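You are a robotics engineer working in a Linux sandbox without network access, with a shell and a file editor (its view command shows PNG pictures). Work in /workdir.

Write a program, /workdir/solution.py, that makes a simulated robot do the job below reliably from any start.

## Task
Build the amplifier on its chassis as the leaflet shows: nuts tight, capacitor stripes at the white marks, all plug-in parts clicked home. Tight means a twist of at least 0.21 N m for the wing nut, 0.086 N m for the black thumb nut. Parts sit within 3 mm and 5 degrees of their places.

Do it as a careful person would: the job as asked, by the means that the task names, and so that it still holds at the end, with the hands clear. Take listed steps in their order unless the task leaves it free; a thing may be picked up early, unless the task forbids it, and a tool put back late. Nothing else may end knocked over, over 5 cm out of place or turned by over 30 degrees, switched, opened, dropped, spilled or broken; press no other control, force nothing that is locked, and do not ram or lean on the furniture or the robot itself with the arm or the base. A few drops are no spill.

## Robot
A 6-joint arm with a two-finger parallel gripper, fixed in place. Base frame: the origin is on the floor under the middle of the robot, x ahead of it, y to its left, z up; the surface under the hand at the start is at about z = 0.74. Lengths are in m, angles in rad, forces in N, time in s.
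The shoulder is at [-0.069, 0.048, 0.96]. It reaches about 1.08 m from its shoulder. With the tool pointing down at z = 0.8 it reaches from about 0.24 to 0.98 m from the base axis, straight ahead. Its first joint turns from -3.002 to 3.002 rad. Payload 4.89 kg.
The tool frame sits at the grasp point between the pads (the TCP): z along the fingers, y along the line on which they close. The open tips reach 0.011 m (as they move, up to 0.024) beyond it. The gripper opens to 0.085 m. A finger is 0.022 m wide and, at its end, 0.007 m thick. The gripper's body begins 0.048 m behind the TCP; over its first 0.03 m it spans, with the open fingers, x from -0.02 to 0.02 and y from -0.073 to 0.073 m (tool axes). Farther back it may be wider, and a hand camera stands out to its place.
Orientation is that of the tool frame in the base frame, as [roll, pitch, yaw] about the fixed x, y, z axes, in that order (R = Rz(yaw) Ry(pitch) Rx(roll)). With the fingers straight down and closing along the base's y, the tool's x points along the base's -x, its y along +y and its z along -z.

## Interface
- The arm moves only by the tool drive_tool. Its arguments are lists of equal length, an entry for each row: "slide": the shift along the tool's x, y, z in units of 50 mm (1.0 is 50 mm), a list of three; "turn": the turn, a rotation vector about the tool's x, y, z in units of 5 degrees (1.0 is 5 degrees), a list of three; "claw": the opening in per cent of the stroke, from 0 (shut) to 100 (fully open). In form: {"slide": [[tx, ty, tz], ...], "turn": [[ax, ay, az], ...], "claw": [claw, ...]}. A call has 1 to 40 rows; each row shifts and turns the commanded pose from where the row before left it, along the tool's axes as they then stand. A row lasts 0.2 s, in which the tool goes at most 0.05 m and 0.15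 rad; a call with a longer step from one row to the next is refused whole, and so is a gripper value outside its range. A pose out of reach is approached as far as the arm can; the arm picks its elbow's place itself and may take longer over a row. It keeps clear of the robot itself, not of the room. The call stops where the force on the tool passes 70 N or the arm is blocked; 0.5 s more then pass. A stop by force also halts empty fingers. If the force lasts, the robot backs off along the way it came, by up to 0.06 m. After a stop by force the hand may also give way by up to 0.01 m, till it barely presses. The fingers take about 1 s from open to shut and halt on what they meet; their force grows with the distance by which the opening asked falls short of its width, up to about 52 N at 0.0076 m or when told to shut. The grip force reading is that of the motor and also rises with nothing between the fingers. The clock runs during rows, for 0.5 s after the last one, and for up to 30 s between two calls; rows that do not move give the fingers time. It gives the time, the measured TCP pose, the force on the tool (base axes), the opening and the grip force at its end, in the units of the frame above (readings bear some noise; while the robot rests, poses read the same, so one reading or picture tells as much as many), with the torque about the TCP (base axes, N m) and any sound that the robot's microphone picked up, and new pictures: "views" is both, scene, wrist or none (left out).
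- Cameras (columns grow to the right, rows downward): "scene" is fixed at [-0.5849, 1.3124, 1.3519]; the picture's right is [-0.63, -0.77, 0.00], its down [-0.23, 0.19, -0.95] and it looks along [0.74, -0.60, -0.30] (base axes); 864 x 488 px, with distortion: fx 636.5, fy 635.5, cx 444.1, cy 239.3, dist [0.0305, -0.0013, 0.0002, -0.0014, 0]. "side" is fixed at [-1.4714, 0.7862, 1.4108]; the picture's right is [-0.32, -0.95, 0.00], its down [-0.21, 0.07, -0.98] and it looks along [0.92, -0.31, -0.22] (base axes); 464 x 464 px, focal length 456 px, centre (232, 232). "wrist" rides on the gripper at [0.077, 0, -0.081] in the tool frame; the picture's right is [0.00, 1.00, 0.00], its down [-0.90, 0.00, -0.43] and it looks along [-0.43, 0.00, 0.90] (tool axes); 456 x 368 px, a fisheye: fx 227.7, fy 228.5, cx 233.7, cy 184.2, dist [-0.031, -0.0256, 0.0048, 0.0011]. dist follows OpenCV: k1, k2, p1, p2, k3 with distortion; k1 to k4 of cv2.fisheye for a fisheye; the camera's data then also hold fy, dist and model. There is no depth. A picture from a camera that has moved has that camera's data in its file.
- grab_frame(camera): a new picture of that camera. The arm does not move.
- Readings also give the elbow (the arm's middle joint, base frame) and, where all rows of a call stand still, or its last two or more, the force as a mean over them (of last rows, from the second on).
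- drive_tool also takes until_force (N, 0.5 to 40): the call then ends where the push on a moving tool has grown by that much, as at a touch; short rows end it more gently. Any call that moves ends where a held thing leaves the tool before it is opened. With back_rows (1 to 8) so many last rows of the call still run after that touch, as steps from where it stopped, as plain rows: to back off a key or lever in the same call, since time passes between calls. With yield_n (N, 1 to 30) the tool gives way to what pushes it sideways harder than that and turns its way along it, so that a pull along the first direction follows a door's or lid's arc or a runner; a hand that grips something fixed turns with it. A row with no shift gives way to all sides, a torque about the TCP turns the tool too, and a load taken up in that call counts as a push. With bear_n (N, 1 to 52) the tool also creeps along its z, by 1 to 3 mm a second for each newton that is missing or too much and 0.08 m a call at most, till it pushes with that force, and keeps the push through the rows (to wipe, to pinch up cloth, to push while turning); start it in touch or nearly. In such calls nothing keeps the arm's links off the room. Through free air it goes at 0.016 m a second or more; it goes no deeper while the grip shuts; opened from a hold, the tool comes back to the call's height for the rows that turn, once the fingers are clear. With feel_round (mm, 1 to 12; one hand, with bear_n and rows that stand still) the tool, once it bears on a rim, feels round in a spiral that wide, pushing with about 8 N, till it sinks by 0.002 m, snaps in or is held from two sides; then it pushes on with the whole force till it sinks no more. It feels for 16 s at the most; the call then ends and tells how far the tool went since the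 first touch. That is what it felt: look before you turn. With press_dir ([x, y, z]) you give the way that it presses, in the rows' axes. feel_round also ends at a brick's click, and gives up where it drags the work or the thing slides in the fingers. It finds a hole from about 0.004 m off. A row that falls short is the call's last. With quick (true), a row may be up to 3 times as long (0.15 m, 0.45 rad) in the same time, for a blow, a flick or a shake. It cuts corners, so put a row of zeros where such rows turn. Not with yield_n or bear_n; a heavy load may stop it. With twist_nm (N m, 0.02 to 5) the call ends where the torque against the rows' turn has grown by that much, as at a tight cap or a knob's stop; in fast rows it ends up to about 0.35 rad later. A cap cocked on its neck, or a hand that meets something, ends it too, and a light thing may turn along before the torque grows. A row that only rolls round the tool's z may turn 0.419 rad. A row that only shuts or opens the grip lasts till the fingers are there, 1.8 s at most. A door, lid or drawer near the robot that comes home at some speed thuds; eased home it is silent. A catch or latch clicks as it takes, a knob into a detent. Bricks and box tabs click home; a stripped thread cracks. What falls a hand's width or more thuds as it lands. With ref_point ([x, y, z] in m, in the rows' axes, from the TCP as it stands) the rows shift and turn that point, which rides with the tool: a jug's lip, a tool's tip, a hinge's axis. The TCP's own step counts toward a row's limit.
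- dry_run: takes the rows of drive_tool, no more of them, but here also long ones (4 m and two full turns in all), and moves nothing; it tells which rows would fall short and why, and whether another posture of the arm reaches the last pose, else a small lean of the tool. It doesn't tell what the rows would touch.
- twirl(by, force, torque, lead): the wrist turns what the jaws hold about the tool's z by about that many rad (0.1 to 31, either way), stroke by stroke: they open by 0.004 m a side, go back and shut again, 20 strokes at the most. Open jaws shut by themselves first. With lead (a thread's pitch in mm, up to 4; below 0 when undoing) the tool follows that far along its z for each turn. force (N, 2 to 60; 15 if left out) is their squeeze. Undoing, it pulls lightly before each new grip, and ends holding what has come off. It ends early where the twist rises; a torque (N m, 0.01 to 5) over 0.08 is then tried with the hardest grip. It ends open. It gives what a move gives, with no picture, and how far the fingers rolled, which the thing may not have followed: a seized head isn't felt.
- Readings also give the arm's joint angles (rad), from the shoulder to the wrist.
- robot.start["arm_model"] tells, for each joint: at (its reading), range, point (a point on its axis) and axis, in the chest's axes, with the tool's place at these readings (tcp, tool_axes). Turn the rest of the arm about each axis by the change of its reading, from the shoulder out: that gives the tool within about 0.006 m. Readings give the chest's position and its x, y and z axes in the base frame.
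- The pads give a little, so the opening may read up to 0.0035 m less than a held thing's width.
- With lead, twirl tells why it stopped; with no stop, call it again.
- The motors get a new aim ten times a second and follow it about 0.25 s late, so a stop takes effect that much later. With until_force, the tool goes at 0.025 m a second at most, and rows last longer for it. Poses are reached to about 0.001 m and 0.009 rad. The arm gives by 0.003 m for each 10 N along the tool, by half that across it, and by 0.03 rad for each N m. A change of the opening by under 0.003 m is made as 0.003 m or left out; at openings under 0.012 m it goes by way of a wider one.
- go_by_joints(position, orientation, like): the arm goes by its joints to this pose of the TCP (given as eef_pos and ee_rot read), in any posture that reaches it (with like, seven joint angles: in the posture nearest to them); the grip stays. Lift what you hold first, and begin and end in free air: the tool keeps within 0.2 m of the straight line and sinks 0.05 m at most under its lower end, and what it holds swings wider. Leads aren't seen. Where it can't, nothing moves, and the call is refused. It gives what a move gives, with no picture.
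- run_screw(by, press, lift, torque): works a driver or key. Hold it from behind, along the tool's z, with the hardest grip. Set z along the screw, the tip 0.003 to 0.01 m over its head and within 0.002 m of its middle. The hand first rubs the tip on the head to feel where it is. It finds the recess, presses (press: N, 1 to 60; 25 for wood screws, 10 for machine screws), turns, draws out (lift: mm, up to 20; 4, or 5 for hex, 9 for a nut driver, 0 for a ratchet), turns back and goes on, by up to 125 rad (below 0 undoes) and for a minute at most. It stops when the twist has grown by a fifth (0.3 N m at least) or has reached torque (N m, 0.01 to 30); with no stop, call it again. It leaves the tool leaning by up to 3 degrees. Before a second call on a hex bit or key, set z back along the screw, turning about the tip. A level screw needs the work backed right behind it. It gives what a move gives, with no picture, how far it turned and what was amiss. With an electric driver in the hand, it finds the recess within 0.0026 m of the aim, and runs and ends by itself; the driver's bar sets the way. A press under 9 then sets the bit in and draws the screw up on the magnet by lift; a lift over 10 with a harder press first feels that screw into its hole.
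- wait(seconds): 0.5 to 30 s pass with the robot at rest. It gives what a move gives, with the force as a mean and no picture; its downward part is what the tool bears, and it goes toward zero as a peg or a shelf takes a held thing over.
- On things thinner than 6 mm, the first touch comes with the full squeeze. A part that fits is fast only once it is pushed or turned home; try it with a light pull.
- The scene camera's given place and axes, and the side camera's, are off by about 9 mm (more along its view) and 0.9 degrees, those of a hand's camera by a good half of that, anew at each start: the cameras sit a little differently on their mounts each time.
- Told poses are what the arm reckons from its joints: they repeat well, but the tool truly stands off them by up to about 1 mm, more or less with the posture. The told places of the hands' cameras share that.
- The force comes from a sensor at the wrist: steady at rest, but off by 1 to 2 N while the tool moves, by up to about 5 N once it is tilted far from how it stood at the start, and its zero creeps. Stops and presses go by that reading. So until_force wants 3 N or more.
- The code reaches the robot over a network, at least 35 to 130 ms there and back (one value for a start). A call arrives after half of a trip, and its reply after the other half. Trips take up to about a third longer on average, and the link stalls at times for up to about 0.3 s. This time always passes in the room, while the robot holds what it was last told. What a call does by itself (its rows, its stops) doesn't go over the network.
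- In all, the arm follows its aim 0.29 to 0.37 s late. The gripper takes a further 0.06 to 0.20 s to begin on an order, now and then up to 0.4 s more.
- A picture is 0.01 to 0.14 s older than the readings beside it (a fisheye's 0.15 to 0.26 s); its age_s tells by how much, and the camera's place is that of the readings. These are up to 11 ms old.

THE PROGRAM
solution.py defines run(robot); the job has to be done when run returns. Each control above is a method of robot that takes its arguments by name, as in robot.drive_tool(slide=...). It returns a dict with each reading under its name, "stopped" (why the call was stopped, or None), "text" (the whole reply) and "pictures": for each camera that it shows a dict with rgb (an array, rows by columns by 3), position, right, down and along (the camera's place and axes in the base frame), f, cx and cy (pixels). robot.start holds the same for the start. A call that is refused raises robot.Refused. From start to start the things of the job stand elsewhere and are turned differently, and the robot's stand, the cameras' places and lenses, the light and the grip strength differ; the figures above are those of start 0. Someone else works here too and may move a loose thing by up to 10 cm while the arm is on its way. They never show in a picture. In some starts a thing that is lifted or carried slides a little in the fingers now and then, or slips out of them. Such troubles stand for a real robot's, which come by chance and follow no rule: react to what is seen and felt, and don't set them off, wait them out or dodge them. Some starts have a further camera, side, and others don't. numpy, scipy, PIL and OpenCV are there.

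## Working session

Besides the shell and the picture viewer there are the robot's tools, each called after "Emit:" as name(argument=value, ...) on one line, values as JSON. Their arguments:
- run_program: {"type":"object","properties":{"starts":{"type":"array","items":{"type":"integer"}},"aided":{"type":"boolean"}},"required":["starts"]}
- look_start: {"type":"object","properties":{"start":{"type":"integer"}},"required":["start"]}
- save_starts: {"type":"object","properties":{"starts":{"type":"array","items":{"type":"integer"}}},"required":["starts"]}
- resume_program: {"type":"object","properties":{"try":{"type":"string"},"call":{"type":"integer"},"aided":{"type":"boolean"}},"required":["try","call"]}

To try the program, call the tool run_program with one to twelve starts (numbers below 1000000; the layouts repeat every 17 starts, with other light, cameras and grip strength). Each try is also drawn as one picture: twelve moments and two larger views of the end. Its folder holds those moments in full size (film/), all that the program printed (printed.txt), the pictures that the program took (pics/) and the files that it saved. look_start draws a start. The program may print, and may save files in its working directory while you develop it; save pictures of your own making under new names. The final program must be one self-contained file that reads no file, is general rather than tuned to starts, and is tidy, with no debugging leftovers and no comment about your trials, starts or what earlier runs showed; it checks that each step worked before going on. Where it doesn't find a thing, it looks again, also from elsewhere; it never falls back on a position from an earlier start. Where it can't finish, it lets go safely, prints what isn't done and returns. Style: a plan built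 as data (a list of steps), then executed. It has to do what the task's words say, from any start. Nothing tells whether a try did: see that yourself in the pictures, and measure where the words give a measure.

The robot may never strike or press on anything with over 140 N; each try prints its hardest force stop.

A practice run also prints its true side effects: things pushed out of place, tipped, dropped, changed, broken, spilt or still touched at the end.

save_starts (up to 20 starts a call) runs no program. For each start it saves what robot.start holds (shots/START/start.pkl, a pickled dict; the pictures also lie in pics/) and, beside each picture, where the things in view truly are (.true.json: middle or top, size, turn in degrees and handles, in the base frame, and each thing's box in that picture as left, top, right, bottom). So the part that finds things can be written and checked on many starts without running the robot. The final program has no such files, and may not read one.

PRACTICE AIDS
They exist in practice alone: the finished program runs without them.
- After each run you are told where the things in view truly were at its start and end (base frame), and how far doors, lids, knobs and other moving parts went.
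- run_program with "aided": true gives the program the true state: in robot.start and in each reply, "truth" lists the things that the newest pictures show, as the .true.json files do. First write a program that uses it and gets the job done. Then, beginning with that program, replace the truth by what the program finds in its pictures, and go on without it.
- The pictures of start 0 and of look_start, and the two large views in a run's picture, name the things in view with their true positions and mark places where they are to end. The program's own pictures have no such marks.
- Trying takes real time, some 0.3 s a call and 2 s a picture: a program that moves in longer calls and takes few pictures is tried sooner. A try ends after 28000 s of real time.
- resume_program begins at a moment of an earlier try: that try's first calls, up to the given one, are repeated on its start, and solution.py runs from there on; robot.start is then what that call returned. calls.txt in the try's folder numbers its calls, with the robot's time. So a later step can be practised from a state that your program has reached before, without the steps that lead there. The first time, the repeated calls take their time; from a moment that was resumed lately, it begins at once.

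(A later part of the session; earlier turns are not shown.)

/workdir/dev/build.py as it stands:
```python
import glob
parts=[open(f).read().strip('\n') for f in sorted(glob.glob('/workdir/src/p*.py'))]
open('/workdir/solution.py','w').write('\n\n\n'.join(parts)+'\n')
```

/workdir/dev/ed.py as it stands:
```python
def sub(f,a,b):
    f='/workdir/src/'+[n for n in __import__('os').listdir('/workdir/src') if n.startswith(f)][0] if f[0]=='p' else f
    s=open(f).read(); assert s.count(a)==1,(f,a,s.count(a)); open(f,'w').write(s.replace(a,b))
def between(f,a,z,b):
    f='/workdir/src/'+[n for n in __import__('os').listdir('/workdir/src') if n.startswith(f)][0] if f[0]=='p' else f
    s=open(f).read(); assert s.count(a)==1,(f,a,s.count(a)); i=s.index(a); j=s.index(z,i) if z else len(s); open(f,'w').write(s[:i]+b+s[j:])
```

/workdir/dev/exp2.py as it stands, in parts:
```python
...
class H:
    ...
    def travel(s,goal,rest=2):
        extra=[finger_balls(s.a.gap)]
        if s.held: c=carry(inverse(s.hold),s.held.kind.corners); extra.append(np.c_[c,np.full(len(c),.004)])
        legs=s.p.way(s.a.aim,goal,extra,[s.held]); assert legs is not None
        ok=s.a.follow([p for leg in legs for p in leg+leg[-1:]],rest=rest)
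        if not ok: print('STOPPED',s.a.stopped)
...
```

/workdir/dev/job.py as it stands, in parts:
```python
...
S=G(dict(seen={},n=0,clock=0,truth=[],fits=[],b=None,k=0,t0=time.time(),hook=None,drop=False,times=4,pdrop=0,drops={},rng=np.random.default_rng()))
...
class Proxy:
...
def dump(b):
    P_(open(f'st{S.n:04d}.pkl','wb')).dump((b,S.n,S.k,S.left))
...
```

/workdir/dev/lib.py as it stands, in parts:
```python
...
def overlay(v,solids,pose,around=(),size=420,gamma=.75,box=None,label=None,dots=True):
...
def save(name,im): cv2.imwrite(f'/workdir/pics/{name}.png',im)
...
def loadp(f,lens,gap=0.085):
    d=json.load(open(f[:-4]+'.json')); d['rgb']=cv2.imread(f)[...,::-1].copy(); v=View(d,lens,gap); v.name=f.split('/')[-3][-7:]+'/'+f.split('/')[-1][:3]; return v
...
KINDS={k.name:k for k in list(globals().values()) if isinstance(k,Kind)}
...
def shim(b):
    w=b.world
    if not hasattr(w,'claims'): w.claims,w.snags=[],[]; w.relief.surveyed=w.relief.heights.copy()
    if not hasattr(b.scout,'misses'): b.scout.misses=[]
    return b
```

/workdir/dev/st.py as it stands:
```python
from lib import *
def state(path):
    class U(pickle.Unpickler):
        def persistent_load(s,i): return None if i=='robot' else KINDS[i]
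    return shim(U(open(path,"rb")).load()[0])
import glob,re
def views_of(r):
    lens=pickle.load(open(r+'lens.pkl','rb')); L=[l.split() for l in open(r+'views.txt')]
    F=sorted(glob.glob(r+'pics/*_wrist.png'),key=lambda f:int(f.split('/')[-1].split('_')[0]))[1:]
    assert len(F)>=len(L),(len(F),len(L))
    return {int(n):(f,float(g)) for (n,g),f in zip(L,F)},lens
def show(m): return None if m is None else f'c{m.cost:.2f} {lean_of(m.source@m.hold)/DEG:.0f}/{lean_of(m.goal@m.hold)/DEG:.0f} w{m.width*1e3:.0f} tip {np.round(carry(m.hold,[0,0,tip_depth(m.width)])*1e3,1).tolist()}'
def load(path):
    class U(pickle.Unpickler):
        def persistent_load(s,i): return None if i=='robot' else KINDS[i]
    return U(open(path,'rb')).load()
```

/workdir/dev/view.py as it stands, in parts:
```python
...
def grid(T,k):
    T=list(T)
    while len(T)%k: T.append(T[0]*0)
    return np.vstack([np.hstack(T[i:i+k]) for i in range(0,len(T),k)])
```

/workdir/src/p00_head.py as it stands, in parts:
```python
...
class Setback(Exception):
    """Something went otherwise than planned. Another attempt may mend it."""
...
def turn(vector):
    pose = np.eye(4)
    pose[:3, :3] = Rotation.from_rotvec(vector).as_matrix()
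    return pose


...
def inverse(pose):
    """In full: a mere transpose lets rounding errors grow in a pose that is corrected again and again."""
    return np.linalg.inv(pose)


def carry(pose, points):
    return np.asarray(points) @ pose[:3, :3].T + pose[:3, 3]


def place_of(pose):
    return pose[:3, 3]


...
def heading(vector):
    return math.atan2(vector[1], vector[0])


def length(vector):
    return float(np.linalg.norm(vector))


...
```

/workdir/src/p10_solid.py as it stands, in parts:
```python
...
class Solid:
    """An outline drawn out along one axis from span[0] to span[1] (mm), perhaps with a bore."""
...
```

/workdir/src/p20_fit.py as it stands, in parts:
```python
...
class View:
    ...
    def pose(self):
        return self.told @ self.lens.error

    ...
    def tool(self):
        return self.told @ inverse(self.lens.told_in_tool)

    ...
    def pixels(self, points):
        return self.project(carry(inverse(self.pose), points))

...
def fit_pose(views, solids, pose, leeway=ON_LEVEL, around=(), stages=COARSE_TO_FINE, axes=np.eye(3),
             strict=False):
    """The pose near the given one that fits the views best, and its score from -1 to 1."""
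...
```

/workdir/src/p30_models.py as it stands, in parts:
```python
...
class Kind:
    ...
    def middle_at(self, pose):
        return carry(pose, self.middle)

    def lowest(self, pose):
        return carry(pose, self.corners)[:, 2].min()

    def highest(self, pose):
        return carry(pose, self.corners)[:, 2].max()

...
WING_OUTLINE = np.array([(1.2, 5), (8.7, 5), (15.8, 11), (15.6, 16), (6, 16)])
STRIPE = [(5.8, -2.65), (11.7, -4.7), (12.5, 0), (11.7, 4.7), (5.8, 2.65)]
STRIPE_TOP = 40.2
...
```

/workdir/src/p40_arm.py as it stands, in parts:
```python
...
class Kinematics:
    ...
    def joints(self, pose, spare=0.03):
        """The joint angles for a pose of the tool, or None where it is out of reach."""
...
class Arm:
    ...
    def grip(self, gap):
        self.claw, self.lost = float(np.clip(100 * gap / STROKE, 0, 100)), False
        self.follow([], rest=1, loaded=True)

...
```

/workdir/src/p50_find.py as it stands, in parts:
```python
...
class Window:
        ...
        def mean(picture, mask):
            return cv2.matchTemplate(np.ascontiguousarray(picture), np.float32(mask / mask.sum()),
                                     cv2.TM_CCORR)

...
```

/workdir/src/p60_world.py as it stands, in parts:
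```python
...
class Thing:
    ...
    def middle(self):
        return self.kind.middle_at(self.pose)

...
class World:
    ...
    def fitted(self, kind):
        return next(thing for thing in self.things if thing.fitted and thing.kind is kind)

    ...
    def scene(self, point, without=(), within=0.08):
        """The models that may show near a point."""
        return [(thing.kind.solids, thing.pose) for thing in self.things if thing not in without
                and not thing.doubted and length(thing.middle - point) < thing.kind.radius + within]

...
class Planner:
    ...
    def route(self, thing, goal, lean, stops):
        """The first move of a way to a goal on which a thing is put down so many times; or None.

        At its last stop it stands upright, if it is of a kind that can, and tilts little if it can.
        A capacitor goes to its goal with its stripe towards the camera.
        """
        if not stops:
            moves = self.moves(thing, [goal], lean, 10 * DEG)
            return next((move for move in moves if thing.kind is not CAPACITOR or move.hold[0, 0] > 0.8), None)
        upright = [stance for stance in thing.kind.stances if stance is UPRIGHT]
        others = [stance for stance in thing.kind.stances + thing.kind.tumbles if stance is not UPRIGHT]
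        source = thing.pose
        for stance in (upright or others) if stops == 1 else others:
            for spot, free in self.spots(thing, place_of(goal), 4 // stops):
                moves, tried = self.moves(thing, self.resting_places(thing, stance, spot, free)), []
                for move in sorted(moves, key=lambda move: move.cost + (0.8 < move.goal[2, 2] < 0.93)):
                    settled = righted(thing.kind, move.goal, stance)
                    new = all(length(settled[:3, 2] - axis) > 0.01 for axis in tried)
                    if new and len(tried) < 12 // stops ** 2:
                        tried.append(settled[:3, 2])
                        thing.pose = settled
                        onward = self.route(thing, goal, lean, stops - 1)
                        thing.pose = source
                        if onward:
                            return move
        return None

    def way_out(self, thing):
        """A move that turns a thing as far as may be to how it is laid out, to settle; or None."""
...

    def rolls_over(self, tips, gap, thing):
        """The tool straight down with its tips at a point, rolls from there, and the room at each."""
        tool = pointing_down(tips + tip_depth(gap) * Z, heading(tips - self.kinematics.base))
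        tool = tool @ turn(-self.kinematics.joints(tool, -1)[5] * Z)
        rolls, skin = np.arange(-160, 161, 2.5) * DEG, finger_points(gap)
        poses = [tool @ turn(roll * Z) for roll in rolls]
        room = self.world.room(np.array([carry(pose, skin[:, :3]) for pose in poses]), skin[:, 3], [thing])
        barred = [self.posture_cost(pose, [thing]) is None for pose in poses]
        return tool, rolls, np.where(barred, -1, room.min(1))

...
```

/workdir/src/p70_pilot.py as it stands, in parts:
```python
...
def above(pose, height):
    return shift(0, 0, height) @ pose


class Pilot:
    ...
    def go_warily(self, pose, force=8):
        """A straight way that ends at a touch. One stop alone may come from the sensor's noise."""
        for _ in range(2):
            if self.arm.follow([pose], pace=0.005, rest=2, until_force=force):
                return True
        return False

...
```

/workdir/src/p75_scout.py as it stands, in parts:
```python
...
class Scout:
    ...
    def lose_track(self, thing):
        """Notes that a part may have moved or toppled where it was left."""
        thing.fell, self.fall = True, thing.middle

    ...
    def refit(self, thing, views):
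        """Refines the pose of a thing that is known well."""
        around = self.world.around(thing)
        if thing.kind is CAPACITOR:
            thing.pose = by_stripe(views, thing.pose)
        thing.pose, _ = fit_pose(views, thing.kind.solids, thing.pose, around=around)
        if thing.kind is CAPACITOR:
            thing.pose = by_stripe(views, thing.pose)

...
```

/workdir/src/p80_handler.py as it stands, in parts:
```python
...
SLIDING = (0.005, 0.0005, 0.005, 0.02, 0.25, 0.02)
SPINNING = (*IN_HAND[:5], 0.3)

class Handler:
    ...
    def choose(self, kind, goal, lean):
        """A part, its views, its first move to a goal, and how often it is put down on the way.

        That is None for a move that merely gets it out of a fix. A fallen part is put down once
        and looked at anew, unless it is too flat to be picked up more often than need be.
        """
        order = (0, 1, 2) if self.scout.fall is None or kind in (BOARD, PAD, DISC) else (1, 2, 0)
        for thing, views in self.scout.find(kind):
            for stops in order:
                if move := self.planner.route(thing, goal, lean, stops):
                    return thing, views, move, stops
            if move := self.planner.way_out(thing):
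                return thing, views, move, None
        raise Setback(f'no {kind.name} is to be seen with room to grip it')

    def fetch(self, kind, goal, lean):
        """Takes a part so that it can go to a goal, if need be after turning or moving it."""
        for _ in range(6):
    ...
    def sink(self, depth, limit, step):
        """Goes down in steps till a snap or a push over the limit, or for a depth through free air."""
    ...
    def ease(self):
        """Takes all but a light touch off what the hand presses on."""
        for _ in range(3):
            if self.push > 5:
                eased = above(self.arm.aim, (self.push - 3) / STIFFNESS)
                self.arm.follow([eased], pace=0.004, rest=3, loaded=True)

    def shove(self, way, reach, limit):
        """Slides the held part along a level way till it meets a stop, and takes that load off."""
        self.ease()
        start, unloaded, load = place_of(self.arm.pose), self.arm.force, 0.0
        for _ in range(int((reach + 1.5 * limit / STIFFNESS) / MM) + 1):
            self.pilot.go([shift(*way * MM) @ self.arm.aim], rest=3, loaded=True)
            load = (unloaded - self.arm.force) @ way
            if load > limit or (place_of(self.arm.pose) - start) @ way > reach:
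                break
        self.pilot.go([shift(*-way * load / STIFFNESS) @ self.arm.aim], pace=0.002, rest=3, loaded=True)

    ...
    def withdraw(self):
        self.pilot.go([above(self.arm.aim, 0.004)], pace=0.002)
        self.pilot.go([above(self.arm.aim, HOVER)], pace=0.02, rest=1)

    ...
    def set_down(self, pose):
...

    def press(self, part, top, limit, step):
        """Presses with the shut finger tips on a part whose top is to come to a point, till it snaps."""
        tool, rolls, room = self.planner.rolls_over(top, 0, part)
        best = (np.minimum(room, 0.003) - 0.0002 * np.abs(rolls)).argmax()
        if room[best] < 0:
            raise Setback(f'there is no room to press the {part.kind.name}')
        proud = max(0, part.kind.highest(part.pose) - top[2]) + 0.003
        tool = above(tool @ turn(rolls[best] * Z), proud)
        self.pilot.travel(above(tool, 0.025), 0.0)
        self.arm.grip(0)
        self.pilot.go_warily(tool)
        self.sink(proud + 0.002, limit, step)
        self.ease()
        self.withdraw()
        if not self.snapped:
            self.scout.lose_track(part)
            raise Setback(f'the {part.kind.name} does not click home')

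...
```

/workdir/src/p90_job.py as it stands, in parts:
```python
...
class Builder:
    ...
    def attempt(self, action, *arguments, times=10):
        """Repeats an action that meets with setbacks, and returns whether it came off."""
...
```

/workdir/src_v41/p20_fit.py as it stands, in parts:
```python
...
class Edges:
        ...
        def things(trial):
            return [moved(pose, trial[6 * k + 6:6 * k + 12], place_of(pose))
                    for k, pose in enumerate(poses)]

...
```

```bash
cd /workdir; for f in runs/073*/log.txt; do echo $f; sed -n '/== wing nut/,/== main board/p' $f | grep -v "sink\|strokes" | cut -c1-170; grep -A3 INJECT $f | grep "INJECT\|hold" | cut -c1-200; done
```

```text
runs/073_start137/log.txt
180 == wing nut clock 347 real 329
190  examine wing nut->wing nut merit 0.90 at [-230.1, 61.1, 6.0] moved [0.3, 0.7, 0.0] z [0.0, 1.0, -0.0]  | true wing nut d[-0.3, 0.9, 0.6] tilt 90
190  take cost -0.05 lean 15/60 w32 tip [0.0, 2.7, 10.7]
199    hover [0.1, -0.0, -0.0] 0.31 last 0.31 gap 0.032 F [1.2, -0.4, -0.9]
200   stop: TEST DROP: the held thing left the tool [-1.4, 0.4, -0.2] 0.0648
200 !! Setback: the arm stopped: TEST DROP: the held thing left the tool.
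201 == wing nut clock 397 real 371
211   FALL at [-206.3, -90.6, 82.8] truly [([-251.8, 19.6, 5.4], 90)]
217  examine wing nut->wing nut merit 0.86 at [-251.7, 20.1, 6.1] moved [-0.1, 0.6, -0.0] z [-0.3, 1.0, 0.0]  | true wing nut d[0.4, 0.3, 0.7] tilt 90
224  examine wing nut->wing nut merit -0.45 at [-527.8, -87.4, 7.9] moved [-10.1, 14.4, 0.0] z [-0.0, -0.0, 1.0] DOUBT 
230  examine wing nut->wing nut merit -0.38 at [-522.0, -88.7, 8.9] moved [-1.9, 4.6, 1.0] z [-0.0, -0.2, 1.0] DOUBT 
242   FALL at [-206.3, -90.6, 82.8] truly [([-251.8, 19.6, 5.4], 90)]
248  examine wing nut->wing nut merit 0.76 at [-251.8, 20.0, 6.1] moved [-0.3, -0.8, 0.1] z [-0.3, 1.0, -0.0]  | true wing nut d[0.3, 0.3, 0.7] tilt 90
254  examine wing nut->wing nut merit 0.43 at [40.1, -156.2, 10.5] moved [2.1, 2.2, 4.6] z [-0.0, 0.8, -0.6]  | true fier card d[-1.6, 4.1, 4.1] tilt 90
308  examine wing nut->wing nut merit 0.75 at [-251.5, 20.3, 6.1] moved [-0.1, -0.8, 0.0] z [-0.3, 1.0, 0.0]  | true wing nut d[0.7, 0.3, 0.7] tilt 90
314  examine wing nut->wing nut merit 0.30 at [-106.3, -55.8, 16.1] moved [7.8, 22.0, 1.8] z [-0.0, -0.0, 1.0] DOUBT 
320  examine wing nut->wing nut merit 0.32 at [-108.1, -55.7, 14.1] moved [7.8, 12.3, 8.0] z [-0.0, 0.8, -0.6] DOUBT 
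326  examine wing nut->wing nut merit 0.32 at [-107.9, -55.7, 14.1] moved [0.2, -0.2, 0.0] z [0.0, 0.8, -0.6] DOUBT 
326  take cost 2.20 lean 4/30 w32 tip [0.0, -0.1, 15.9]
334 !! Setback: the wing nut does not come up in the fingers.
335 == wing nut clock 852 real 817
341  examine wing nut->wing nut merit 0.42 at [-118.1, -59.7, 16.1] moved [-10.9, 4.3, 2.0] z [-0.0, -0.0, -1.0]  
341  take cost 3.12 lean 0/60 w32 tip [0.0, -8.0, 15.5]
349 !! Setback: the wing nut does not come up in the fingers.
350 == wing nut clock 914 real 886
360   FALL at [-118.5, -59.7, 16.1] truly [([-251.8, 19.6, 5.4], 90)]
366  examine wing nut->wing nut merit 0.86 at [-251.7, 20.0, 6.1] moved [-0.1, -0.6, -0.0] z [-0.3, 1.0, 0.0]  | true wing nut d[0.4, 0.2, 0.7] tilt 90
372  examine wing nut->wing nut merit 0.35 at [224.8, 13.4, 10.6] moved [4.9, -8.4, 4.7] z [-0.0, 1.0, 0.0] DOUBT | true fier card d[-1.1, 0.9, 4.2] tilt 90
378  examine wing nut->wing nut merit 0.32 at [-125.8, -61.6, 14.1] moved [-6.5, 3.8, -2.0] z [-0.0, 0.8, -0.6] DOUBT 
390   FALL at [-118.5, -59.7, 16.1] truly [([-251.8, 19.6, 5.4], 90)]
396  examine wing nut->wing nut merit 0.72 at [-251.3, 20.2, 7.0] moved [6.2, -0.1, -7.1] z [-0.3, 0.9, 0.1]  | true wing nut d[0.8, 0.1, 1.6] tilt 90
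396  take cost 2.49 lean 12/60 w32 tip [0.8, -5.4, 13.5]
405    hover [-0.2, -0.4, -0.0] 0.13 last 0.28 gap 0.032 F [0.5, 0.1, -1.1]
421  examine wing nut->wing nut merit 0.68 at [-184.2, -153.8, 7.9] moved [-2.3, 5.0, -3.1] z [0.0, -0.0, 1.0]  | true wing nut d[-0.2, -0.3, 0.5] tilt 0
421  take cost -0.98 lean 0/0 w32 tip [0.0, -0.0, 6.5]
430    hover [0.1, 0.0, -0.0] 0.24 last 0.34 gap 0.032 F [0.8, 0.2, -0.9]
433   hold [0.1, 0.0, -0.1] [0.0, 0.0, -0.1] 0.42 [1.1, -0.0, -1.2] [0.4, 3.0, -0.2] 0.44 | true wing nut d[0.5, 0.4, 0.9] tilt 0
434   lined up: off [0.0, 0.1] [0.5, 3.8, -1.3]
434   base [0.1, -0.1, 0.0] 0.55
443   span [-90.0, 90.0]
540   turned (np.float64(38.7), True) twists [0.0, 0.28, 0.26, 0.31, 0.31, 0.36] 6 gap 0.0032
543 == main board on the studs clock 1390 real 1560
622    INJECT 14.5
633   hold [0.6, -0.2, -0.5] [0.0, 0.1, -19.3] 0.27 [0.2, -0.4, -0.4] [0.0, 0.3, -12.0] 0.42 [0.2, -0.4, -0.4] [0.1, 0.2, 16.3] 0.39 [0.4, -0.4, -0.4] [0.0, 0.3, -0.1] 0.44 [0.2, -0.3, -0.1] [-0.2, 2.
692    INJECT -6.2
703   hold [1.0, -0.8, -0.8] [-0.1, 0.2, -16.9] 0.40 [1.1, -0.7, -0.8] [-0.0, 0.2, 11.1] 0.37 [0.7, 0.1, -0.3] [0.0, 0.0, -2.8] -0.20 [1.0, -0.8, -0.8] [-0.0, 0.2, -0.0] 0.41 [1.0, -0.8, -0.9] [-0.2, 
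runs/073_start144/log.txt
180 == wing nut clock 347 real 341
190  examine wing nut->wing nut merit 0.66 at [-186.2, 131.9, 6.0] moved [-1.3, 0.0, 0.1] z [0.0, 1.0, -0.0]  | true wing nut d[0.3, 0.0, 0.2] tilt 90
190  take cost -0.00 lean 15/60 w32 tip [0.0, 2.7, 10.7]
199    hover [-0.1, 0.0, -0.0] 0.19 last 0.13 gap 0.032 F [-0.1, -0.4, 0.1]
200   stop: TEST DROP: the held thing left the tool [2.1, 0.1, -0.1] 0.0648
200 !! Setback: the arm stopped: TEST DROP: the held thing left the tool.
201 == wing nut clock 401 real 386
211   FALL at [-277.7, -73.2, 68.5] truly [([-240.1, -43.8, 5.8], 90)]
217  examine wing nut->wing nut merit 0.74 at [-240.4, -43.4, 6.3] moved [0.3, 0.5, 0.2] z [0.3, 1.0, -0.0]  | true wing nut d[0.0, 0.4, 0.5] tilt 90
217  take cost 1.93 lean 8/60 w32 tip [0.8, 5.4, 13.5]
226    hover [0.1, -0.1, -0.0] 0.12 last 0.25 gap 0.032 F [0.3, -0.6, -1.0]
244  examine wing nut->wing nut merit 0.49 at [-284.8, -80.3, 7.9] moved [6.3, -0.1, -2.4] z [-0.0, 0.0, 1.0]  | true wing nut d[0.6, -0.2, 0.1] tilt 0
244  take cost -0.99 lean 0/0 w32 tip [0.0, -0.0, 6.5]
253    hover [-0.1, 0.1, -0.0] 0.06 last -0.05 gap 0.032 F [0.0, -0.6, -0.4]
256   hold [0.2, 0.0, -0.0] [0.0, 0.0, -0.1] 0.28 [0.5, -0.0, -0.3] [-0.0, 1.2, -0.3] 0.30 | true wing nut d[0.6, -0.5, 0.3] tilt 0
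257   lined up: off [-0.1, -0.1] [2.5, 0.7, -0.1]
257   base [0.3, 0.3, 0.0] 0.56
266   span [-90.0, 90.0]
346   turned (np.float64(38.4), True) twists [0.03, 0.34, 0.31, 0.35] 4 gap 0.0032
349 == main board on the studs clock 720 real 846
426    INJECT 7.1
437   hold [-0.1, 0.1, -0.3] [0.0, 0.1, 9.0] 0.22 [0.3, -0.1, -0.6] [-0.0, 0.1, -5.9] 0.58 [0.4, -0.1, -0.6] [-0.0, 0.1, 22.6] 0.57 [0.3, -0.1, -0.6] [-0.0, 0.1, -0.0] 0.57 [0.3, -0.1, -0.6] [-0.2, 1.
492    INJECT -9.3
503   hold [0.4, 0.3, -0.5] [0.0, 0.2, -22.1] 0.63 [0.4, 0.3, -0.5] [0.0, 0.2, 6.7] 0.63 [0.1, -0.2, -0.2] [0.0, 0.1, -6.4] 0.20 [0.4, 0.3, -0.5] [0.0, 0.2, 0.0] 0.63 [0.1, 0.4, -0.2] [0.2, 1.6, -0.3]
```

```bash
cd /workdir; grep -h "hold.*capacitor" runs/073*/log.txt | sed 's/.*|//' ; cd dev; cat > t_w4.py <<'E'
from st import *
b,V,t,p0,truth=load('/workdir/runs/073_start137/ex0217.pkl'); shim(b)
C=b.scout.chassis.pose
for o in b.world.things:
    if length(o.middle-t.middle)<.1: print(o.kind.name,(carry(inverse(C),o.middle)*1e3).round(),o.doubted)
goal=above(C@PLAN[3].seat,.005)
for stops in (1,2,0): print(stops,show(b.planner.route(t,goal,.02,stops)))
print(show(b.planner.way_out(t)))
R=b.world.relief; g=np.arange(-40,41,5)*MM
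print((R.at(R.heights,t.middle+np.stack(np.meshgrid(g,-g,[0]),-1)[:,:,0]@C[:3,:3].T)*1e3).round().astype(int))
print((inverse(C)@t.pose).round(2))
T=[overlay(v,WING_NUT.solids,t.pose,size=330,box=(v.pixels(t.middle),60)) for v in V]
W,lens=views_of('/workdir/runs/073_start137/')
T+=[cv2.resize(cv2.imread(f),(330,330)) for f in sorted(glob.glob('/workdir/runs/073*/o*holdcap*.jpg'))]
save('a',grid(T,4))
E
python t_w4.py
```

```text
 true capacitor d[0.2, -0.7, 1.0] tilt 0 dyaw -23.3
 true capacitor d[0.9, -0.9, 1.7] tilt 0 dyaw -5.4
 true capacitor d[0.7, -0.0, 1.0] tilt 0 dyaw -44.6
 true capacitor d[0.1, -0.4, 0.8] tilt 0 dyaw 2.2
wing nut [-252.   20.    6.] False
relay [-218.  -45.    6.] False
stand of pad and disc [-300.  -14.   10.] False
1 None
2 None
0 None
None
[[0 0 0 0 0 0 0 0 0 0 0 0 0 0 0 0 0]
 [0 0 0 0 0 0 0 0 0 0 0 0 0 0 0 0 0]
 [0 0 0 0 0 0 0 0 0 0 0 0 0 0 0 0 0]
 [0 0 0 0 0 0 0 0 0 0 0 0 0 0 0 0 0]
 [0 0 0 0 0 0 0 0 0 0 0 0 0 0 0 0 0]
 [0 0 0 0 0 0 0 0 0 0 0 0 0 0 0 0 0]
 [0 0 0 0 0 0 0 0 0 0 0 0 0 0 0 0 0]
 [0 0 0 0 0 0 0 0 0 0 0 0 0 0 0 0 0]
 [0 0 0 0 0 0 0 0 0 0 0 0 0 0 0 0 0]
 [0 0 0 0 0 0 0 0 0 0 0 0 0 0 0 0 0]
 [0 0 0 0 0 0 0 0 0 0 0 0 0 0 0 0 0]
 [0 0 0 0 0 0 0 0 0 0 0 0 0 0 0 0 0]
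 [0 0 0 0 0 0 0 0 0 0 0 0 0 0 0 0 0]
 [0 0 0 0 0 0 0 0 0 0 0 0 0 0 0 0 0]
 [0 0 0 0 0 0 0 0 0 0 0 0 0 0 0 0 0]
 [0 0 0 0 0 0 0 0 0 0 0 0 0 0 0 0 0]
 [0 0 0 0 0 0 0 0 0 0 0 0 0 0 0 0 0]]
[[ 0.92  0.26  0.29 -0.25]
 [ 0.28  0.08 -0.96  0.03]
 [-0.28  0.96  0.    0.01]
 [ 0.    0.    0.    1.  ]]
```

View /workdir/pics/a.png

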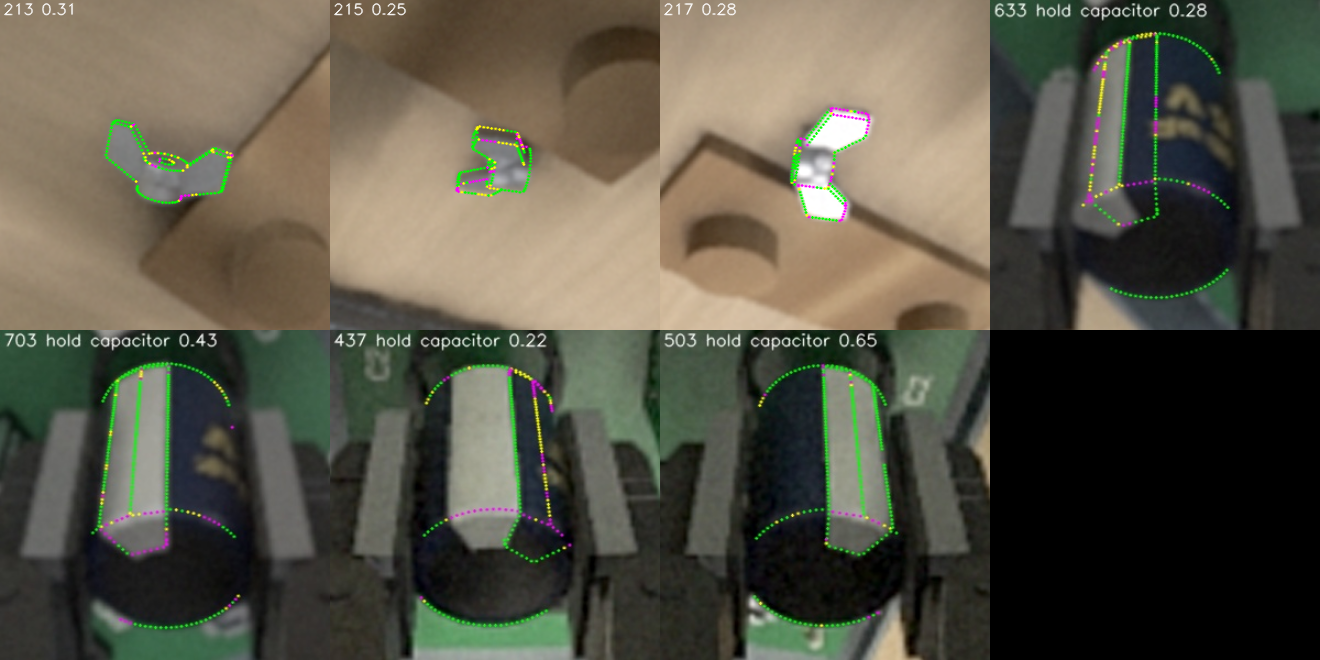

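```bash
cd /workdir; for k in "blue relay\|lue relay" "use cover" "wing nut" "capacitor" "fier card"; do grep -h "hold \[.*\($k\)" runs/0[56]*/log.txt | sed -E 's/^[0-9]+ +hold \[([^,]*), ([^,]*), ([^]]*)\].*/\2/' | python -c "
import sys,numpy as np; a=np.array([float(x) for x in sys.stdin]); print('$k',len(a),a.mean().round(2),a.std().round(2),abs(a).max())"; done; grep "hold \[" runs/073_start137/log.txt | cut -c1-40; cd dev; cat > t_caph.py <<'E'
from st import *
D=[]
for f in sorted(glob.glob('/workdir/runs/0[67]*/caph*.pkl')):
    b,V,P,truth=load(f); u=min(truth,key=lambda u:length(np.array(u['centre'])-CAPACITOR.middle_at(P)))
    v=V[0]; around=b.world.scene(place_of(P),within=.15)
    P=P@turn((u['yaw']*DEG-heading(P[:3,0]))*Z); a=round(heading((inverse(v.tool)@P)[:3,0])/DEG)
    if abs(a)<=52: D.append((f[-16:-4],a,v,P,around)); H=inverse(v.tool)@P
for r,n,a in (('137',633,None),('137',703,None),('144',437,None),('144',503,None)):
    W,lens=views_of(f'/workdir/runs/073_start{r}/'); v=loadp(W[n][0],lens,W[n][1])
    L=open(f'/workdir/runs/073_start{r}/log.txt').read().split('\n'); inj=float([l for l in L if 'INJECT' in l and int(l.split()[0])<n][-1].split()[-1])
    b=state([f for f in sorted(glob.glob(f'/workdir/runs/073_start{r}/st*.pkl')) if int(f[-8:-4])<n][-1]); B=b.world.fitted(BOARD).pose
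    P=v.tool@H; P=P@turn((heading(B[:3,0])-inj*DEG-heading(P[:3,0]))*Z)
    D.append((f'{r}/{n}',round(heading((inverse(v.tool)@P)[:3,0])/DEG),v,P,b.world.scene(place_of(P),within=.15)))
D.sort(key=lambda d:d[1]); pickle.dump(D,open('capD.pkl','wb'))
print([d[:2] for d in D])
def model(w,x,mid,top=40.2): return [*CAPACITOR.solids[:2],Solid('white',[(5.8,-2.65),(x,-w),(mid,0),(x,w),(5.8,2.65)],(1.5,top))]
for dims in ((4.7,11.7,12.5),(4.5,11.7,12.5),(4.3,11.7,12.5),(4.5,11.4,12.3),(4.7,11.2,12.2)):
  for sy in (.0005,.0001):
    R=[fit_pose([v],model(*dims),P@turn(.1*(-1)**i*Z),(.0015,sy,.0005,.004,.005,.3),ar,WIDE_TO_FINE,v.tool[:3,:3]) for i,(_,a,v,P,ar) in enumerate(D)]
    e=np.array([heading((inverse(d[3])@r[0])[:3,0])/DEG for d,r in zip(D,R)]); print(dims,sy,e.round(1),np.sqrt((e**2).mean()).round(2),np.mean([r[1] for r in R]).round(3),flush=True)
E
python t_caph.py
```

```text
blue relay\|lue relay 13 0.0 0.06 0.1
use cover 13 0.14 0.21 0.5
wing nut 17 0.02 0.21 0.5
capacitor 31 -0.08 0.27 0.6
fier card 28 0.02 0.19 0.3
58   hold [-0.4, 0.1, 0.7] [0.1, 0.1, -0
113   hold [-0.5, 0.0, 0.3] [-0.0, 0.1, 
166   hold [0.2, -0.0, -0.2] [-0.0, -0.0
433   hold [0.1, 0.0, -0.1] [0.0, 0.0, -
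566   hold [0.3, 0.1, -0.3] [0.0, 0.1, 0
633   hold [0.6, -0.2, -0.5] [0.0, 0.1, 
703   hold [1.0, -0.8, -0.8] [-0.1, 0.2,
[('142/caph0184', -52), ('131/caph0183', -43), ('137/703', -36), ('149/caph0183', -30), ('138/caph0183', -27), ('133/caph0172', -25), ('137/633', -15), ('142/caph0173', -14), ('144/503', 6), ('144/437', 7), ('131/caph0172', 12), ('149/caph0172', 17), ('133/caph0159', 25), ('138/caph0170', 36), ('142/caph0162', 37)]
(4.7, 11.7, 12.5) 0.0005 [  3.   -0.8 -17.   -1.7  -2.4  -1.6   6.5  -1.6 -16.1  12.7   0.9   0.3   1.2  -0.4   0.5] 7.19 0.509
(4.7, 11.7, 12.5) 0.0001 [  4.8   0.9 -13.9  -2.2   1.2  -0.2   6.4   1.5 -17.7  13.    1.4  -1.5   0.8   0.8   0.1] 7.09 0.479
(4.5, 11.7, 12.5) 0.0005 [  2.1  -1.4 -17.6  -3.6  -5.5  -3.8   5.8  -3.2 -14.9  11.6   2.2   1.8   2.3  -0.    1.3] 7.25 0.409
(4.5, 11.7, 12.5) 0.0001 [  4.3   0.  -14.8  -2.8   0.3  -1.    6.3   0.6 -17.   12.1   2.5  -0.7   1.5   1.6   0.8] 6.99 0.38
(4.3, 11.7, 12.5) 0.0005 [  0.9  -2.2 -17.5  -4.6  -7.9  -5.2  25.8  -3.2 -13.1  10.6   3.4   4.1   2.8   1.    2.3] 9.75 0.347
(4.3, 11.7, 12.5) 0.0001 [  3.2  -0.7 -15.6  -3.7  -0.7  -1.7  27.1  -0.4 -16.2  10.7   3.9   0.2   2.4   2.3   1.5] 9.71 0.336
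(4.5, 11.4, 12.3) 0.0005 [  2.1  -0.8 -18.9  -3.5  -6.   -3.6   6.5  -3.2 -14.8  12.4   1.9   1.9   2.1   0.3   1.8] 7.58 0.383
(4.5, 11.4, 12.3) 0.0001 [  4.6   1.  -14.3  -2.3   0.3  -0.4   6.7   1.  -17.5  12.6   2.4  -1.    1.1   1.8   1.2] 7.1 0.355
(4.7, 11.2, 12.2) 0.0005 [  3.7 -21.  -12.4 -23.4   0.2   2.3   7.7 -22.3   4.1  -1.3  23.6  -2.   22.3  -3.3  23.1] 14.92 0.114
(4.7, 11.2, 12.2) 0.0001 [  6.5 -20.7 -12.4 -24.    2.3   1.5   7.7 -20.9   4.  -10.4  24.4  -2.4  22.8  -0.4  22.9] 15.21 0.102<string>:2: SyntaxWarning: invalid escape sequence '\|'
```

```bash
cd /workdir/dev; sed -i 's/-inj\*DEG/+inj*DEG/; s/^for dims in .*/for dims in ((4.7,11.7,12.5),(4.9,11.7,12.5),(5.1,11.7,12.5),(4.9,11.8,12.8),(5.0,12,13),(5.2,12,13)):/; s/(.0005,.0001)/(.0005,.0002,.0001)/' t_caph.py; python t_caph.py
```

```text
[('142/caph0184', -52), ('137/633', -44), ('131/caph0183', -43), ('149/caph0183', -30), ('138/caph0183', -27), ('133/caph0172', -25), ('137/703', -24), ('142/caph0173', -14), ('144/437', -7), ('131/caph0172', 12), ('149/caph0172', 17), ('144/503', 24), ('133/caph0159', 25), ('138/caph0170', 36), ('142/caph0162', 37)]
(4.7, 11.7, 12.5) 0.0005 [ 3.  -1.9 -0.3 -1.7 -2.4 -1.6 -4.1 -1.6 -1.4  0.8  0.3  2.5  1.2 -0.4  0.5] 1.91 0.518
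(4.7, 11.7, 12.5) 0.0002 [ 4.3 -0.2  0.5 -2.   0.7 -0.8 -2.1  0.8 -1.2  1.2 -0.8  1.4  1.   0.4  0.2] 1.55 0.499
(4.7, 11.7, 12.5) 0.0001 [ 4.8 -0.1  0.9 -2.2  1.2 -0.2 -1.6  1.5 -1.1  1.4 -1.5  0.8  0.8  0.8  0.1] 1.68 0.485
(4.9, 11.7, 12.5) 0.0005 [ 3.  -0.7  1.3 -0.1  0.3 -0.3 -1.8  1.2 -0.7  0.1 -1.7  0.8 -0.2 -2.4 -0.2] 1.31 0.533
(4.9, 11.7, 12.5) 0.0002 [ 4.7  0.6  1.4 -1.1  1.6  0.3 -1.2  2.  -0.8  0.5 -2.   0.4  0.1 -0.1 -0.3] 1.61 0.527
(4.9, 11.7, 12.5) 0.0001 [ 5.3  0.7  1.8 -1.5  1.9  0.6 -0.8  2.2 -1.   0.9 -2.2  0.1  0.2  0.2 -0.6] 1.84 0.517
(5.1, 11.7, 12.5) 0.0005 [ 3.5 -0.3  1.4  1.   2.4  2.2  0.5  4.5 -0.2 -1.2 -3.  -1.  -0.8 -3.3 -0.6] 2.15 0.48
(5.1, 11.7, 12.5) 0.0002 [ 5.2  1.3  2.2 -0.1  2.4  1.5  0.3  3.6 -0.8 -0.1 -3.  -0.8 -0.6 -0.9 -0.9] 2.11 0.469
(5.1, 11.7, 12.5) 0.0001 [ 5.9  1.3  2.6 -0.7  2.7  1.4  0.   2.9 -1.   0.6 -2.9 -0.7 -0.6 -0.5 -1.2] 2.22 0.463
(4.9, 11.8, 12.8) 0.0005 [ 3.6 -0.6  1.3 -0.1  0.5 -0.  -1.5  1.6 -0.5  0.3 -1.6  0.7 -0.2 -2.1  0. ] 1.37 0.546
(4.9, 11.8, 12.8) 0.0002 [ 4.4  0.5  1.4 -1.2  1.3  0.7 -1.2  2.  -0.9  0.8 -1.9  0.5  0.1 -0.1 -0.1] 1.55 0.536
(4.9, 11.8, 12.8) 0.0001 [ 5.1  0.6  1.8 -1.6  1.6  1.  -1.   2.2 -1.1  1.1 -2.1  0.4  0.3  0.6 -0.3] 1.8 0.527
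(5.0, 12, 13) 0.0005 [ 4.5  0.3  0.   0.7  1.1  2.1 -0.7  2.8 -0.4 -0.1 -2.3 -0.2 -1.1 -2.3 -0.1] 1.77 0.532
(5.0, 12, 13) 0.0002 [ 4.9  0.2  1.1 -1.   1.3  1.5 -0.9  2.5 -0.9  0.7 -2.3  0.2 -0.2  0.3 -0.1] 1.72 0.523
(5.0, 12, 13) 0.0001 [ 5.3  0.2  1.4 -1.6  1.6  1.4 -1.   2.3 -1.2  1.2 -2.3  0.3  0.2  0.7 -0.1] 1.88 0.515
(5.2, 12, 13) 0.0005 [ 4.   0.7  1.2  1.9  1.2  3.7  0.8  5.4  0.4 -1.6 -3.7 -1.2 -1.6 -3.3 -1.2] 2.57 0.466
(5.2, 12, 13) 0.0002 [ 5.4  0.8  1.7 -0.1  2.   2.5  0.2  3.7 -0.9  0.  -3.3 -0.7 -0.7 -0.3 -0.9] 2.15 0.454
(5.2, 12, 13) 0.0001 [ 5.8  0.9  2.2 -0.8  2.3  2.3 -0.1  3.1 -1.3  0.7 -3.1 -0.5 -0.5 -0.1 -0.9] 2.21 0.443
```

```bash
cd /workdir/dev; sed -n 1,58p ../src/p40*.py | grep -n "def joints" -A26; python - <<'E'
from ed import *
sub('p30','(11.7, -4.7), (12.5, 0), (11.7, 4.7)','(11.7, -4.85), (12.5, 0), (11.7, 4.85)')
sub('p80','SPINNING = (*IN_HAND[:5], 0.3)','SPINNING = (0.0015, 0.0003, 0.0005, 0.004, 0.005, 0.3)')
sub('p60','''            return next((move for move in moves if thing.kind is not CAPACITOR or move.hold[0, 0] > 0.8), None)
''','''            if thing.kind is CAPACITOR:
                moves = [move for move in moves if move.hold[0, 0] > 0.8]
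            return next(iter(moves), None)
''')
sub('p60','''    def rolls_over(self''','''    def way_into_open(self, thing):
        """The level direction in which least stands round a thing."""
        ways = np.array([turn(k * 15 * DEG * Z)[:3, 0] for k in range(24)])
        foot = np.r_[thing.middle[:2], thing.kind.lowest(thing.pose) + 0.003]
        rings = foot + np.multiply.outer(np.arange(0.004, thing.kind.radius + 0.035, 0.003), ways)
        blocked = (self.world.room(rings, 0.0015, [thing]) < 0).mean(0)
        return ways[(np.maximum(0, ways @ ways.T + 0.3) ** 2 @ blocked).argmin()]

    def rolls_over(self''')
sub('p60','''        tool = tool @ turn(-self.kinematics.joints(tool, -1)[5] * Z)
''','''        if (angles := self.kinematics.joints(tool, -1)) is not None:
            tool = tool @ turn(-angles[5] * Z)
''')
sub('p80','''                return thing, views, move, None
''','''                return thing, views, move, None
            if thing.fell and thing.merit > kind.sure + 0.25:
                self.drag_clear(thing)
                raise Setback(f'the {kind.name} lay too hemmed in to be gripped')
''')
between('p80','    def press(self','        self.ease()\n        self.withdraw()\n        if not self.snapped','''    def bear_on(self, part, top, limit, step):
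        """Pushes with the shut finger tips on a part, till a little under a point on its top."""
        tool, rolls, room = self.planner.rolls_over(top, 0, part)
        best = (np.minimum(room, 0.003) - 0.0002 * np.abs(rolls)).argmax()
        if room[best] < 0:
            raise Setback(f'there is no room to press the {part.kind.name}')
        proud = max(0, part.kind.highest(part.pose) - top[2]) + 0.003
        tool = above(tool @ turn(rolls[best] * Z), proud)
        self.pilot.travel(above(tool, 0.025), 0.0)
        self.arm.grip(0)
        self.pilot.go_warily(tool)
        self.sink(proud + 0.002, limit, step)

    def drag_clear(self, part):
        """Draws a part away from what hems it in, with the tips lightly on its top."""
        self.bear_on(part, np.r_[part.middle[:2], part.kind.highest(part.pose)], 2.5, 0.001)
        self.shove(self.planner.way_into_open(part), 0.02, 8)
        self.withdraw()
        self.scout.lose_track(part)
        self.world.things.remove(part)

    def press(self, part, top, limit, step):
        """Presses a part whose top is to come to a point, till it snaps."""
        self.bear_on(part, top, limit, step)
''')
sub('p80','"""Slides the held part along a level way','"""Slides a part along a level way')
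E
cd ..; cat > solution.py <<'E'
import sys; sys.path.insert(0,'/workdir/dev')
import job; from job import *
def run(robot):
    proxy=Proxy(robot)
    class U(pickle.Unpickler):
        def persistent_load(s,i): return proxy if i=='robot' else KINDS[i]
    b,S.n,S.k,S.left=U(open('/workdir/runs/073_start137/st0201.pkl','rb')).load(); S.b=b
    b.attempt(b.handler.fetch,WING_NUT,above(b.scout.chassis.pose@PLAN[3].seat,.005),.02,times=3)
    b.handler.set_down(b.handler.move.source)
E
```

```text
27:    def joints(self, pose, spare=0.03):
28-        """The joint angles for a pose of the tool, or None where it is out of reach."""
29-        along = pose[:3, 2]
30-        centre = place_of(pose) - self.hand * along - self.base
31-        if length(centre[:2]) < self.aside + 0.1:
32-            return None
33-        first = heading(centre) - math.asin(self.aside / length(centre[:2]))
34-        out = np.array([math.cos(first), math.sin(first), 0])
35-        side = np.cross(Z, out)
36-        axis = unit(np.cross(along, side))
37-        root = centre - self.wrist * axis
38-        far, high = root @ out, root[2]
39-        cosine = (far ** 2 + high ** 2 - self.upper ** 2 - self.fore ** 2) / (2 * self.upper * self.fore)
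40-        if abs(cosine) > (0.985 if spare > 0 else 0.9995):
41-            return None
42-        third = math.acos(cosine)
43-        second = math.atan2(far, high) - math.atan2(self.fore * math.sin(third),
44-                                                    self.upper + self.fore * cosine)
45-        angles = np.array([first, second, third, second + third + math.atan2(axis[2], axis @ out),
46-                           math.acos(np.clip(along @ side, -1, 1)),
47-                           math.atan2(along @ np.cross(pose[:3, 0], axis), -axis @ pose[:3, 0])])
48-        inside = (angles > self.limits[:, 0] + spare) & (angles < self.limits[:, 1] - spare)
49-        return angles if inside.all() else None
50-
51-    def chain(self, angles):
52-        """The elbow, the forearm's end, both wrist joints, and the tool's pose."""
53-        first, second, third, fourth, fifth, sixth = angles
```

Emit:
resume_program(try="073_start137", call=201, aided=true)

```text
start 137: the program ran to its end; ended at 698 s after 137 calls; force stops 0; side effects: none; picture: runs/074_start137/film.png
truly, at the start (base frame, m): rubber pad middle [0.301, 0.594, 0.762], turned -54.0 degrees; ring transformer middle [0.352, 0.395, 0.755], turned -1.0 degrees; clamp disc middle [0.371, 0.645, 0.762], turned -54.0 degrees; green main board middle [0.985, 0.293, 0.753], turned 98.0 degrees; wing nut middle [0.439, 0.622, 0.746], turned 25.0 degrees; black thumb nut middle [0.286, 0.523, 0.748], turned -171.0 degrees; black thumb nut middle [0.188, 0.499, 0.748], turned -159.0 degrees; yellow fuse cover middle [0.556, 0.229, 0.749], turned 11.0 degrees; blue relay middle [0.371, 0.539, 0.746], turned 98.0 degrees; striped capacitor middle [0.768, 0.152, 0.752], turned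 40.0 degrees; striped capacitor middle [0.784, 0.216, 0.752], turned -96.0 degrees; red amplifier card middle [0.727, 0.266, 0.747], turned 141.0 degrees; red amplifier card middle [0.477, 0.274, 0.747], turned 97.0 degrees; blue control board middle [0.612, -0.007, 0.755], turned -30.0 degrees; grey ribbed knob middle [0.896, 0.117, 0.748], turned 97.0 degrees; grey ribbed knob middle [0.868, 0.087, 0.748], turned 3.0 degrees
truly, at the end (base frame, m): rubber pad middle [0.475, 0.5, 0.75], turned -115.0 degrees; ring transformer middle [0.475, 0.499, 0.767], turned 12.0 degrees; clamp disc middle [0.475, 0.501, 0.784], turned -55.0 degrees; green main board middle [0.985, 0.293, 0.753], turned 98.0 degrees; wing nut middle [0.323, 0.435, 0.748], turned 25.0 degrees; black thumb nut middle [0.286, 0.523, 0.748], turned -171.0 degrees; black thumb nut middle [0.188, 0.499, 0.748], turned -159.0 degrees; yellow fuse cover middle [0.556, 0.229, 0.749], turned 11.0 degrees; blue relay middle [0.371, 0.539, 0.746], turned 98.0 degrees; striped capacitor middle [0.768, 0.152, 0.752], turned 40.0 degrees; striped capacitor middle [0.784, 0.216, 0.752], turned -96.0 degrees; red amplifier card middle [0.727, 0.266, 0.747], turned 141.0 degrees; red amplifier card middle [0.477, 0.274, 0.747], turned 97.0 degrees; blue control board middle [0.612, -0.007, 0.755], turned -30.0 degrees; grey ribbed knob middle [0.896, 0.117, 0.748], turned 97.0 degrees; grey ribbed knob middle [0.868, 0.087, 0.748], turned 3.0 degrees
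249 the wing nut lay too hemmed in to be gripped.
```

```bash
cd /workdir; cut -c1-330 runs/074*/log.txt
```

```text
211   FALL at [-206.3, -90.6, 82.8] truly [([-251.8, 19.6, 5.4], 90)]
217  examine wing nut->wing nut merit 0.92 at [-251.7, 20.1, 6.1] moved [0.2, -1.8, -8.0] z [-0.3, 1.0, -0.0]  | true wing nut d[0.4, 0.3, 0.7] tilt 90
226   sink -1.2:-0 -2.0:0 -2.9:0 -3.7:1 -3.8:3 F [0.2, -0.0, 2.9]
247   shove 0.5:1(3) 1.3:1(2) 2.6:1(2) 3.1:1(3) 5.0:0(3) 5.9:1(4) 6.8:1(3) 7.5:2(3) 8.3:2(2) 10.0:0(1) 11.0:0(0) 12.1:0(0) 12.7:0(-0) 14.1:0(-1) 14.9:0(-0) 16.1:0(-1) 16.8:-0(-1) 18.2:-0(-1) 19.0:0(-1) 20.1:0(-0) 19.9:0(-0)
249 !! Setback: the wing nut lay too hemmed in to be gripped.
260   FALL at [-251.7, 20.1, 6.1] truly [([-251.8, 19.6, 5.4], 90), ([-249.0, 19.6, 5.4], 90)]
266  examine wing nut->wing nut merit 0.86 at [-249.3, 20.0, 6.1] moved [-0.3, -0.2, -0.0] z [-0.3, 1.0, -0.0]  | true wing nut d[0.1, 0.6, 0.7] tilt 90
266  take cost 2.35 lean 1/1 w16 tip [-5.0, 3.3, 8.0]
275    hover [-0.1, 0.1, -0.0] 0.32 last 0.33 gap 0.0148 F [0.4, 0.2, -0.9]
284   sink -1.0:-0 -2.0:0 -3.3:0 -4.2:0 -5.3:0 -5.4:3 F [0.6, 0.3, 2.2]
293  examine wing nut->wing nut merit 0.86 at [-176.8, -155.1, 6.3] moved [1.4, -1.4, 0.4] z [-0.3, 1.0, 0.0]  | true wing nut d[0.1, 0.6, 1.0] tilt 90
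293  take cost 1.93 lean 9/60 w32 tip [0.8, -5.4, 13.5]
302    hover [0.0, -0.4, -0.0] 0.25 last 0.43 gap 0.032 F [-0.3, 0.1, -0.7]
309   sink -1.1:0 -1.9:1 -2.9:0 -3.3:3 F [0.8, 0.3, 1.7]
318  examine wing nut->wing nut merit 0.62 at [-178.5, -153.5, 8.0] moved [-1.9, 4.4, -2.7] z [0.0, 0.0, 1.0]  | true wing nut d[0.1, -0.1, 0.6] tilt 0
318  take cost -0.98 lean 1/0 w32 tip [0.0, -0.0, 6.5]
327    hover [0.1, -0.2, -0.0] 0.12 last 0.22 gap 0.032 F [0.7, 0.2, -0.9]
335   sink -1.0:0 -1.9:0 -3.1:1 -4.3:1 -4.6:3 F [0.4, -0.1, 2.0]
```

```bash
cd /workdir && python dev/build.py && rm -rf src_v53 && cp -r src src_v53 && cp solution.py keep/solution_v53.bak && wc solution.py && awk 'length>110' solution.py | wc -l && python -m py_compile solution.py && echo ok && ls
```

```text
  2616  15498 129628 solution.py
0
ok
__pycache__
data
dev
keep
pics
runs
shots
solution.py
src
src_v41
src_v42
src_v43
src_v44
src_v45
src_v46
src_v47
src_v48
src_v49
src_v51
src_v52
src_v53
start0
```

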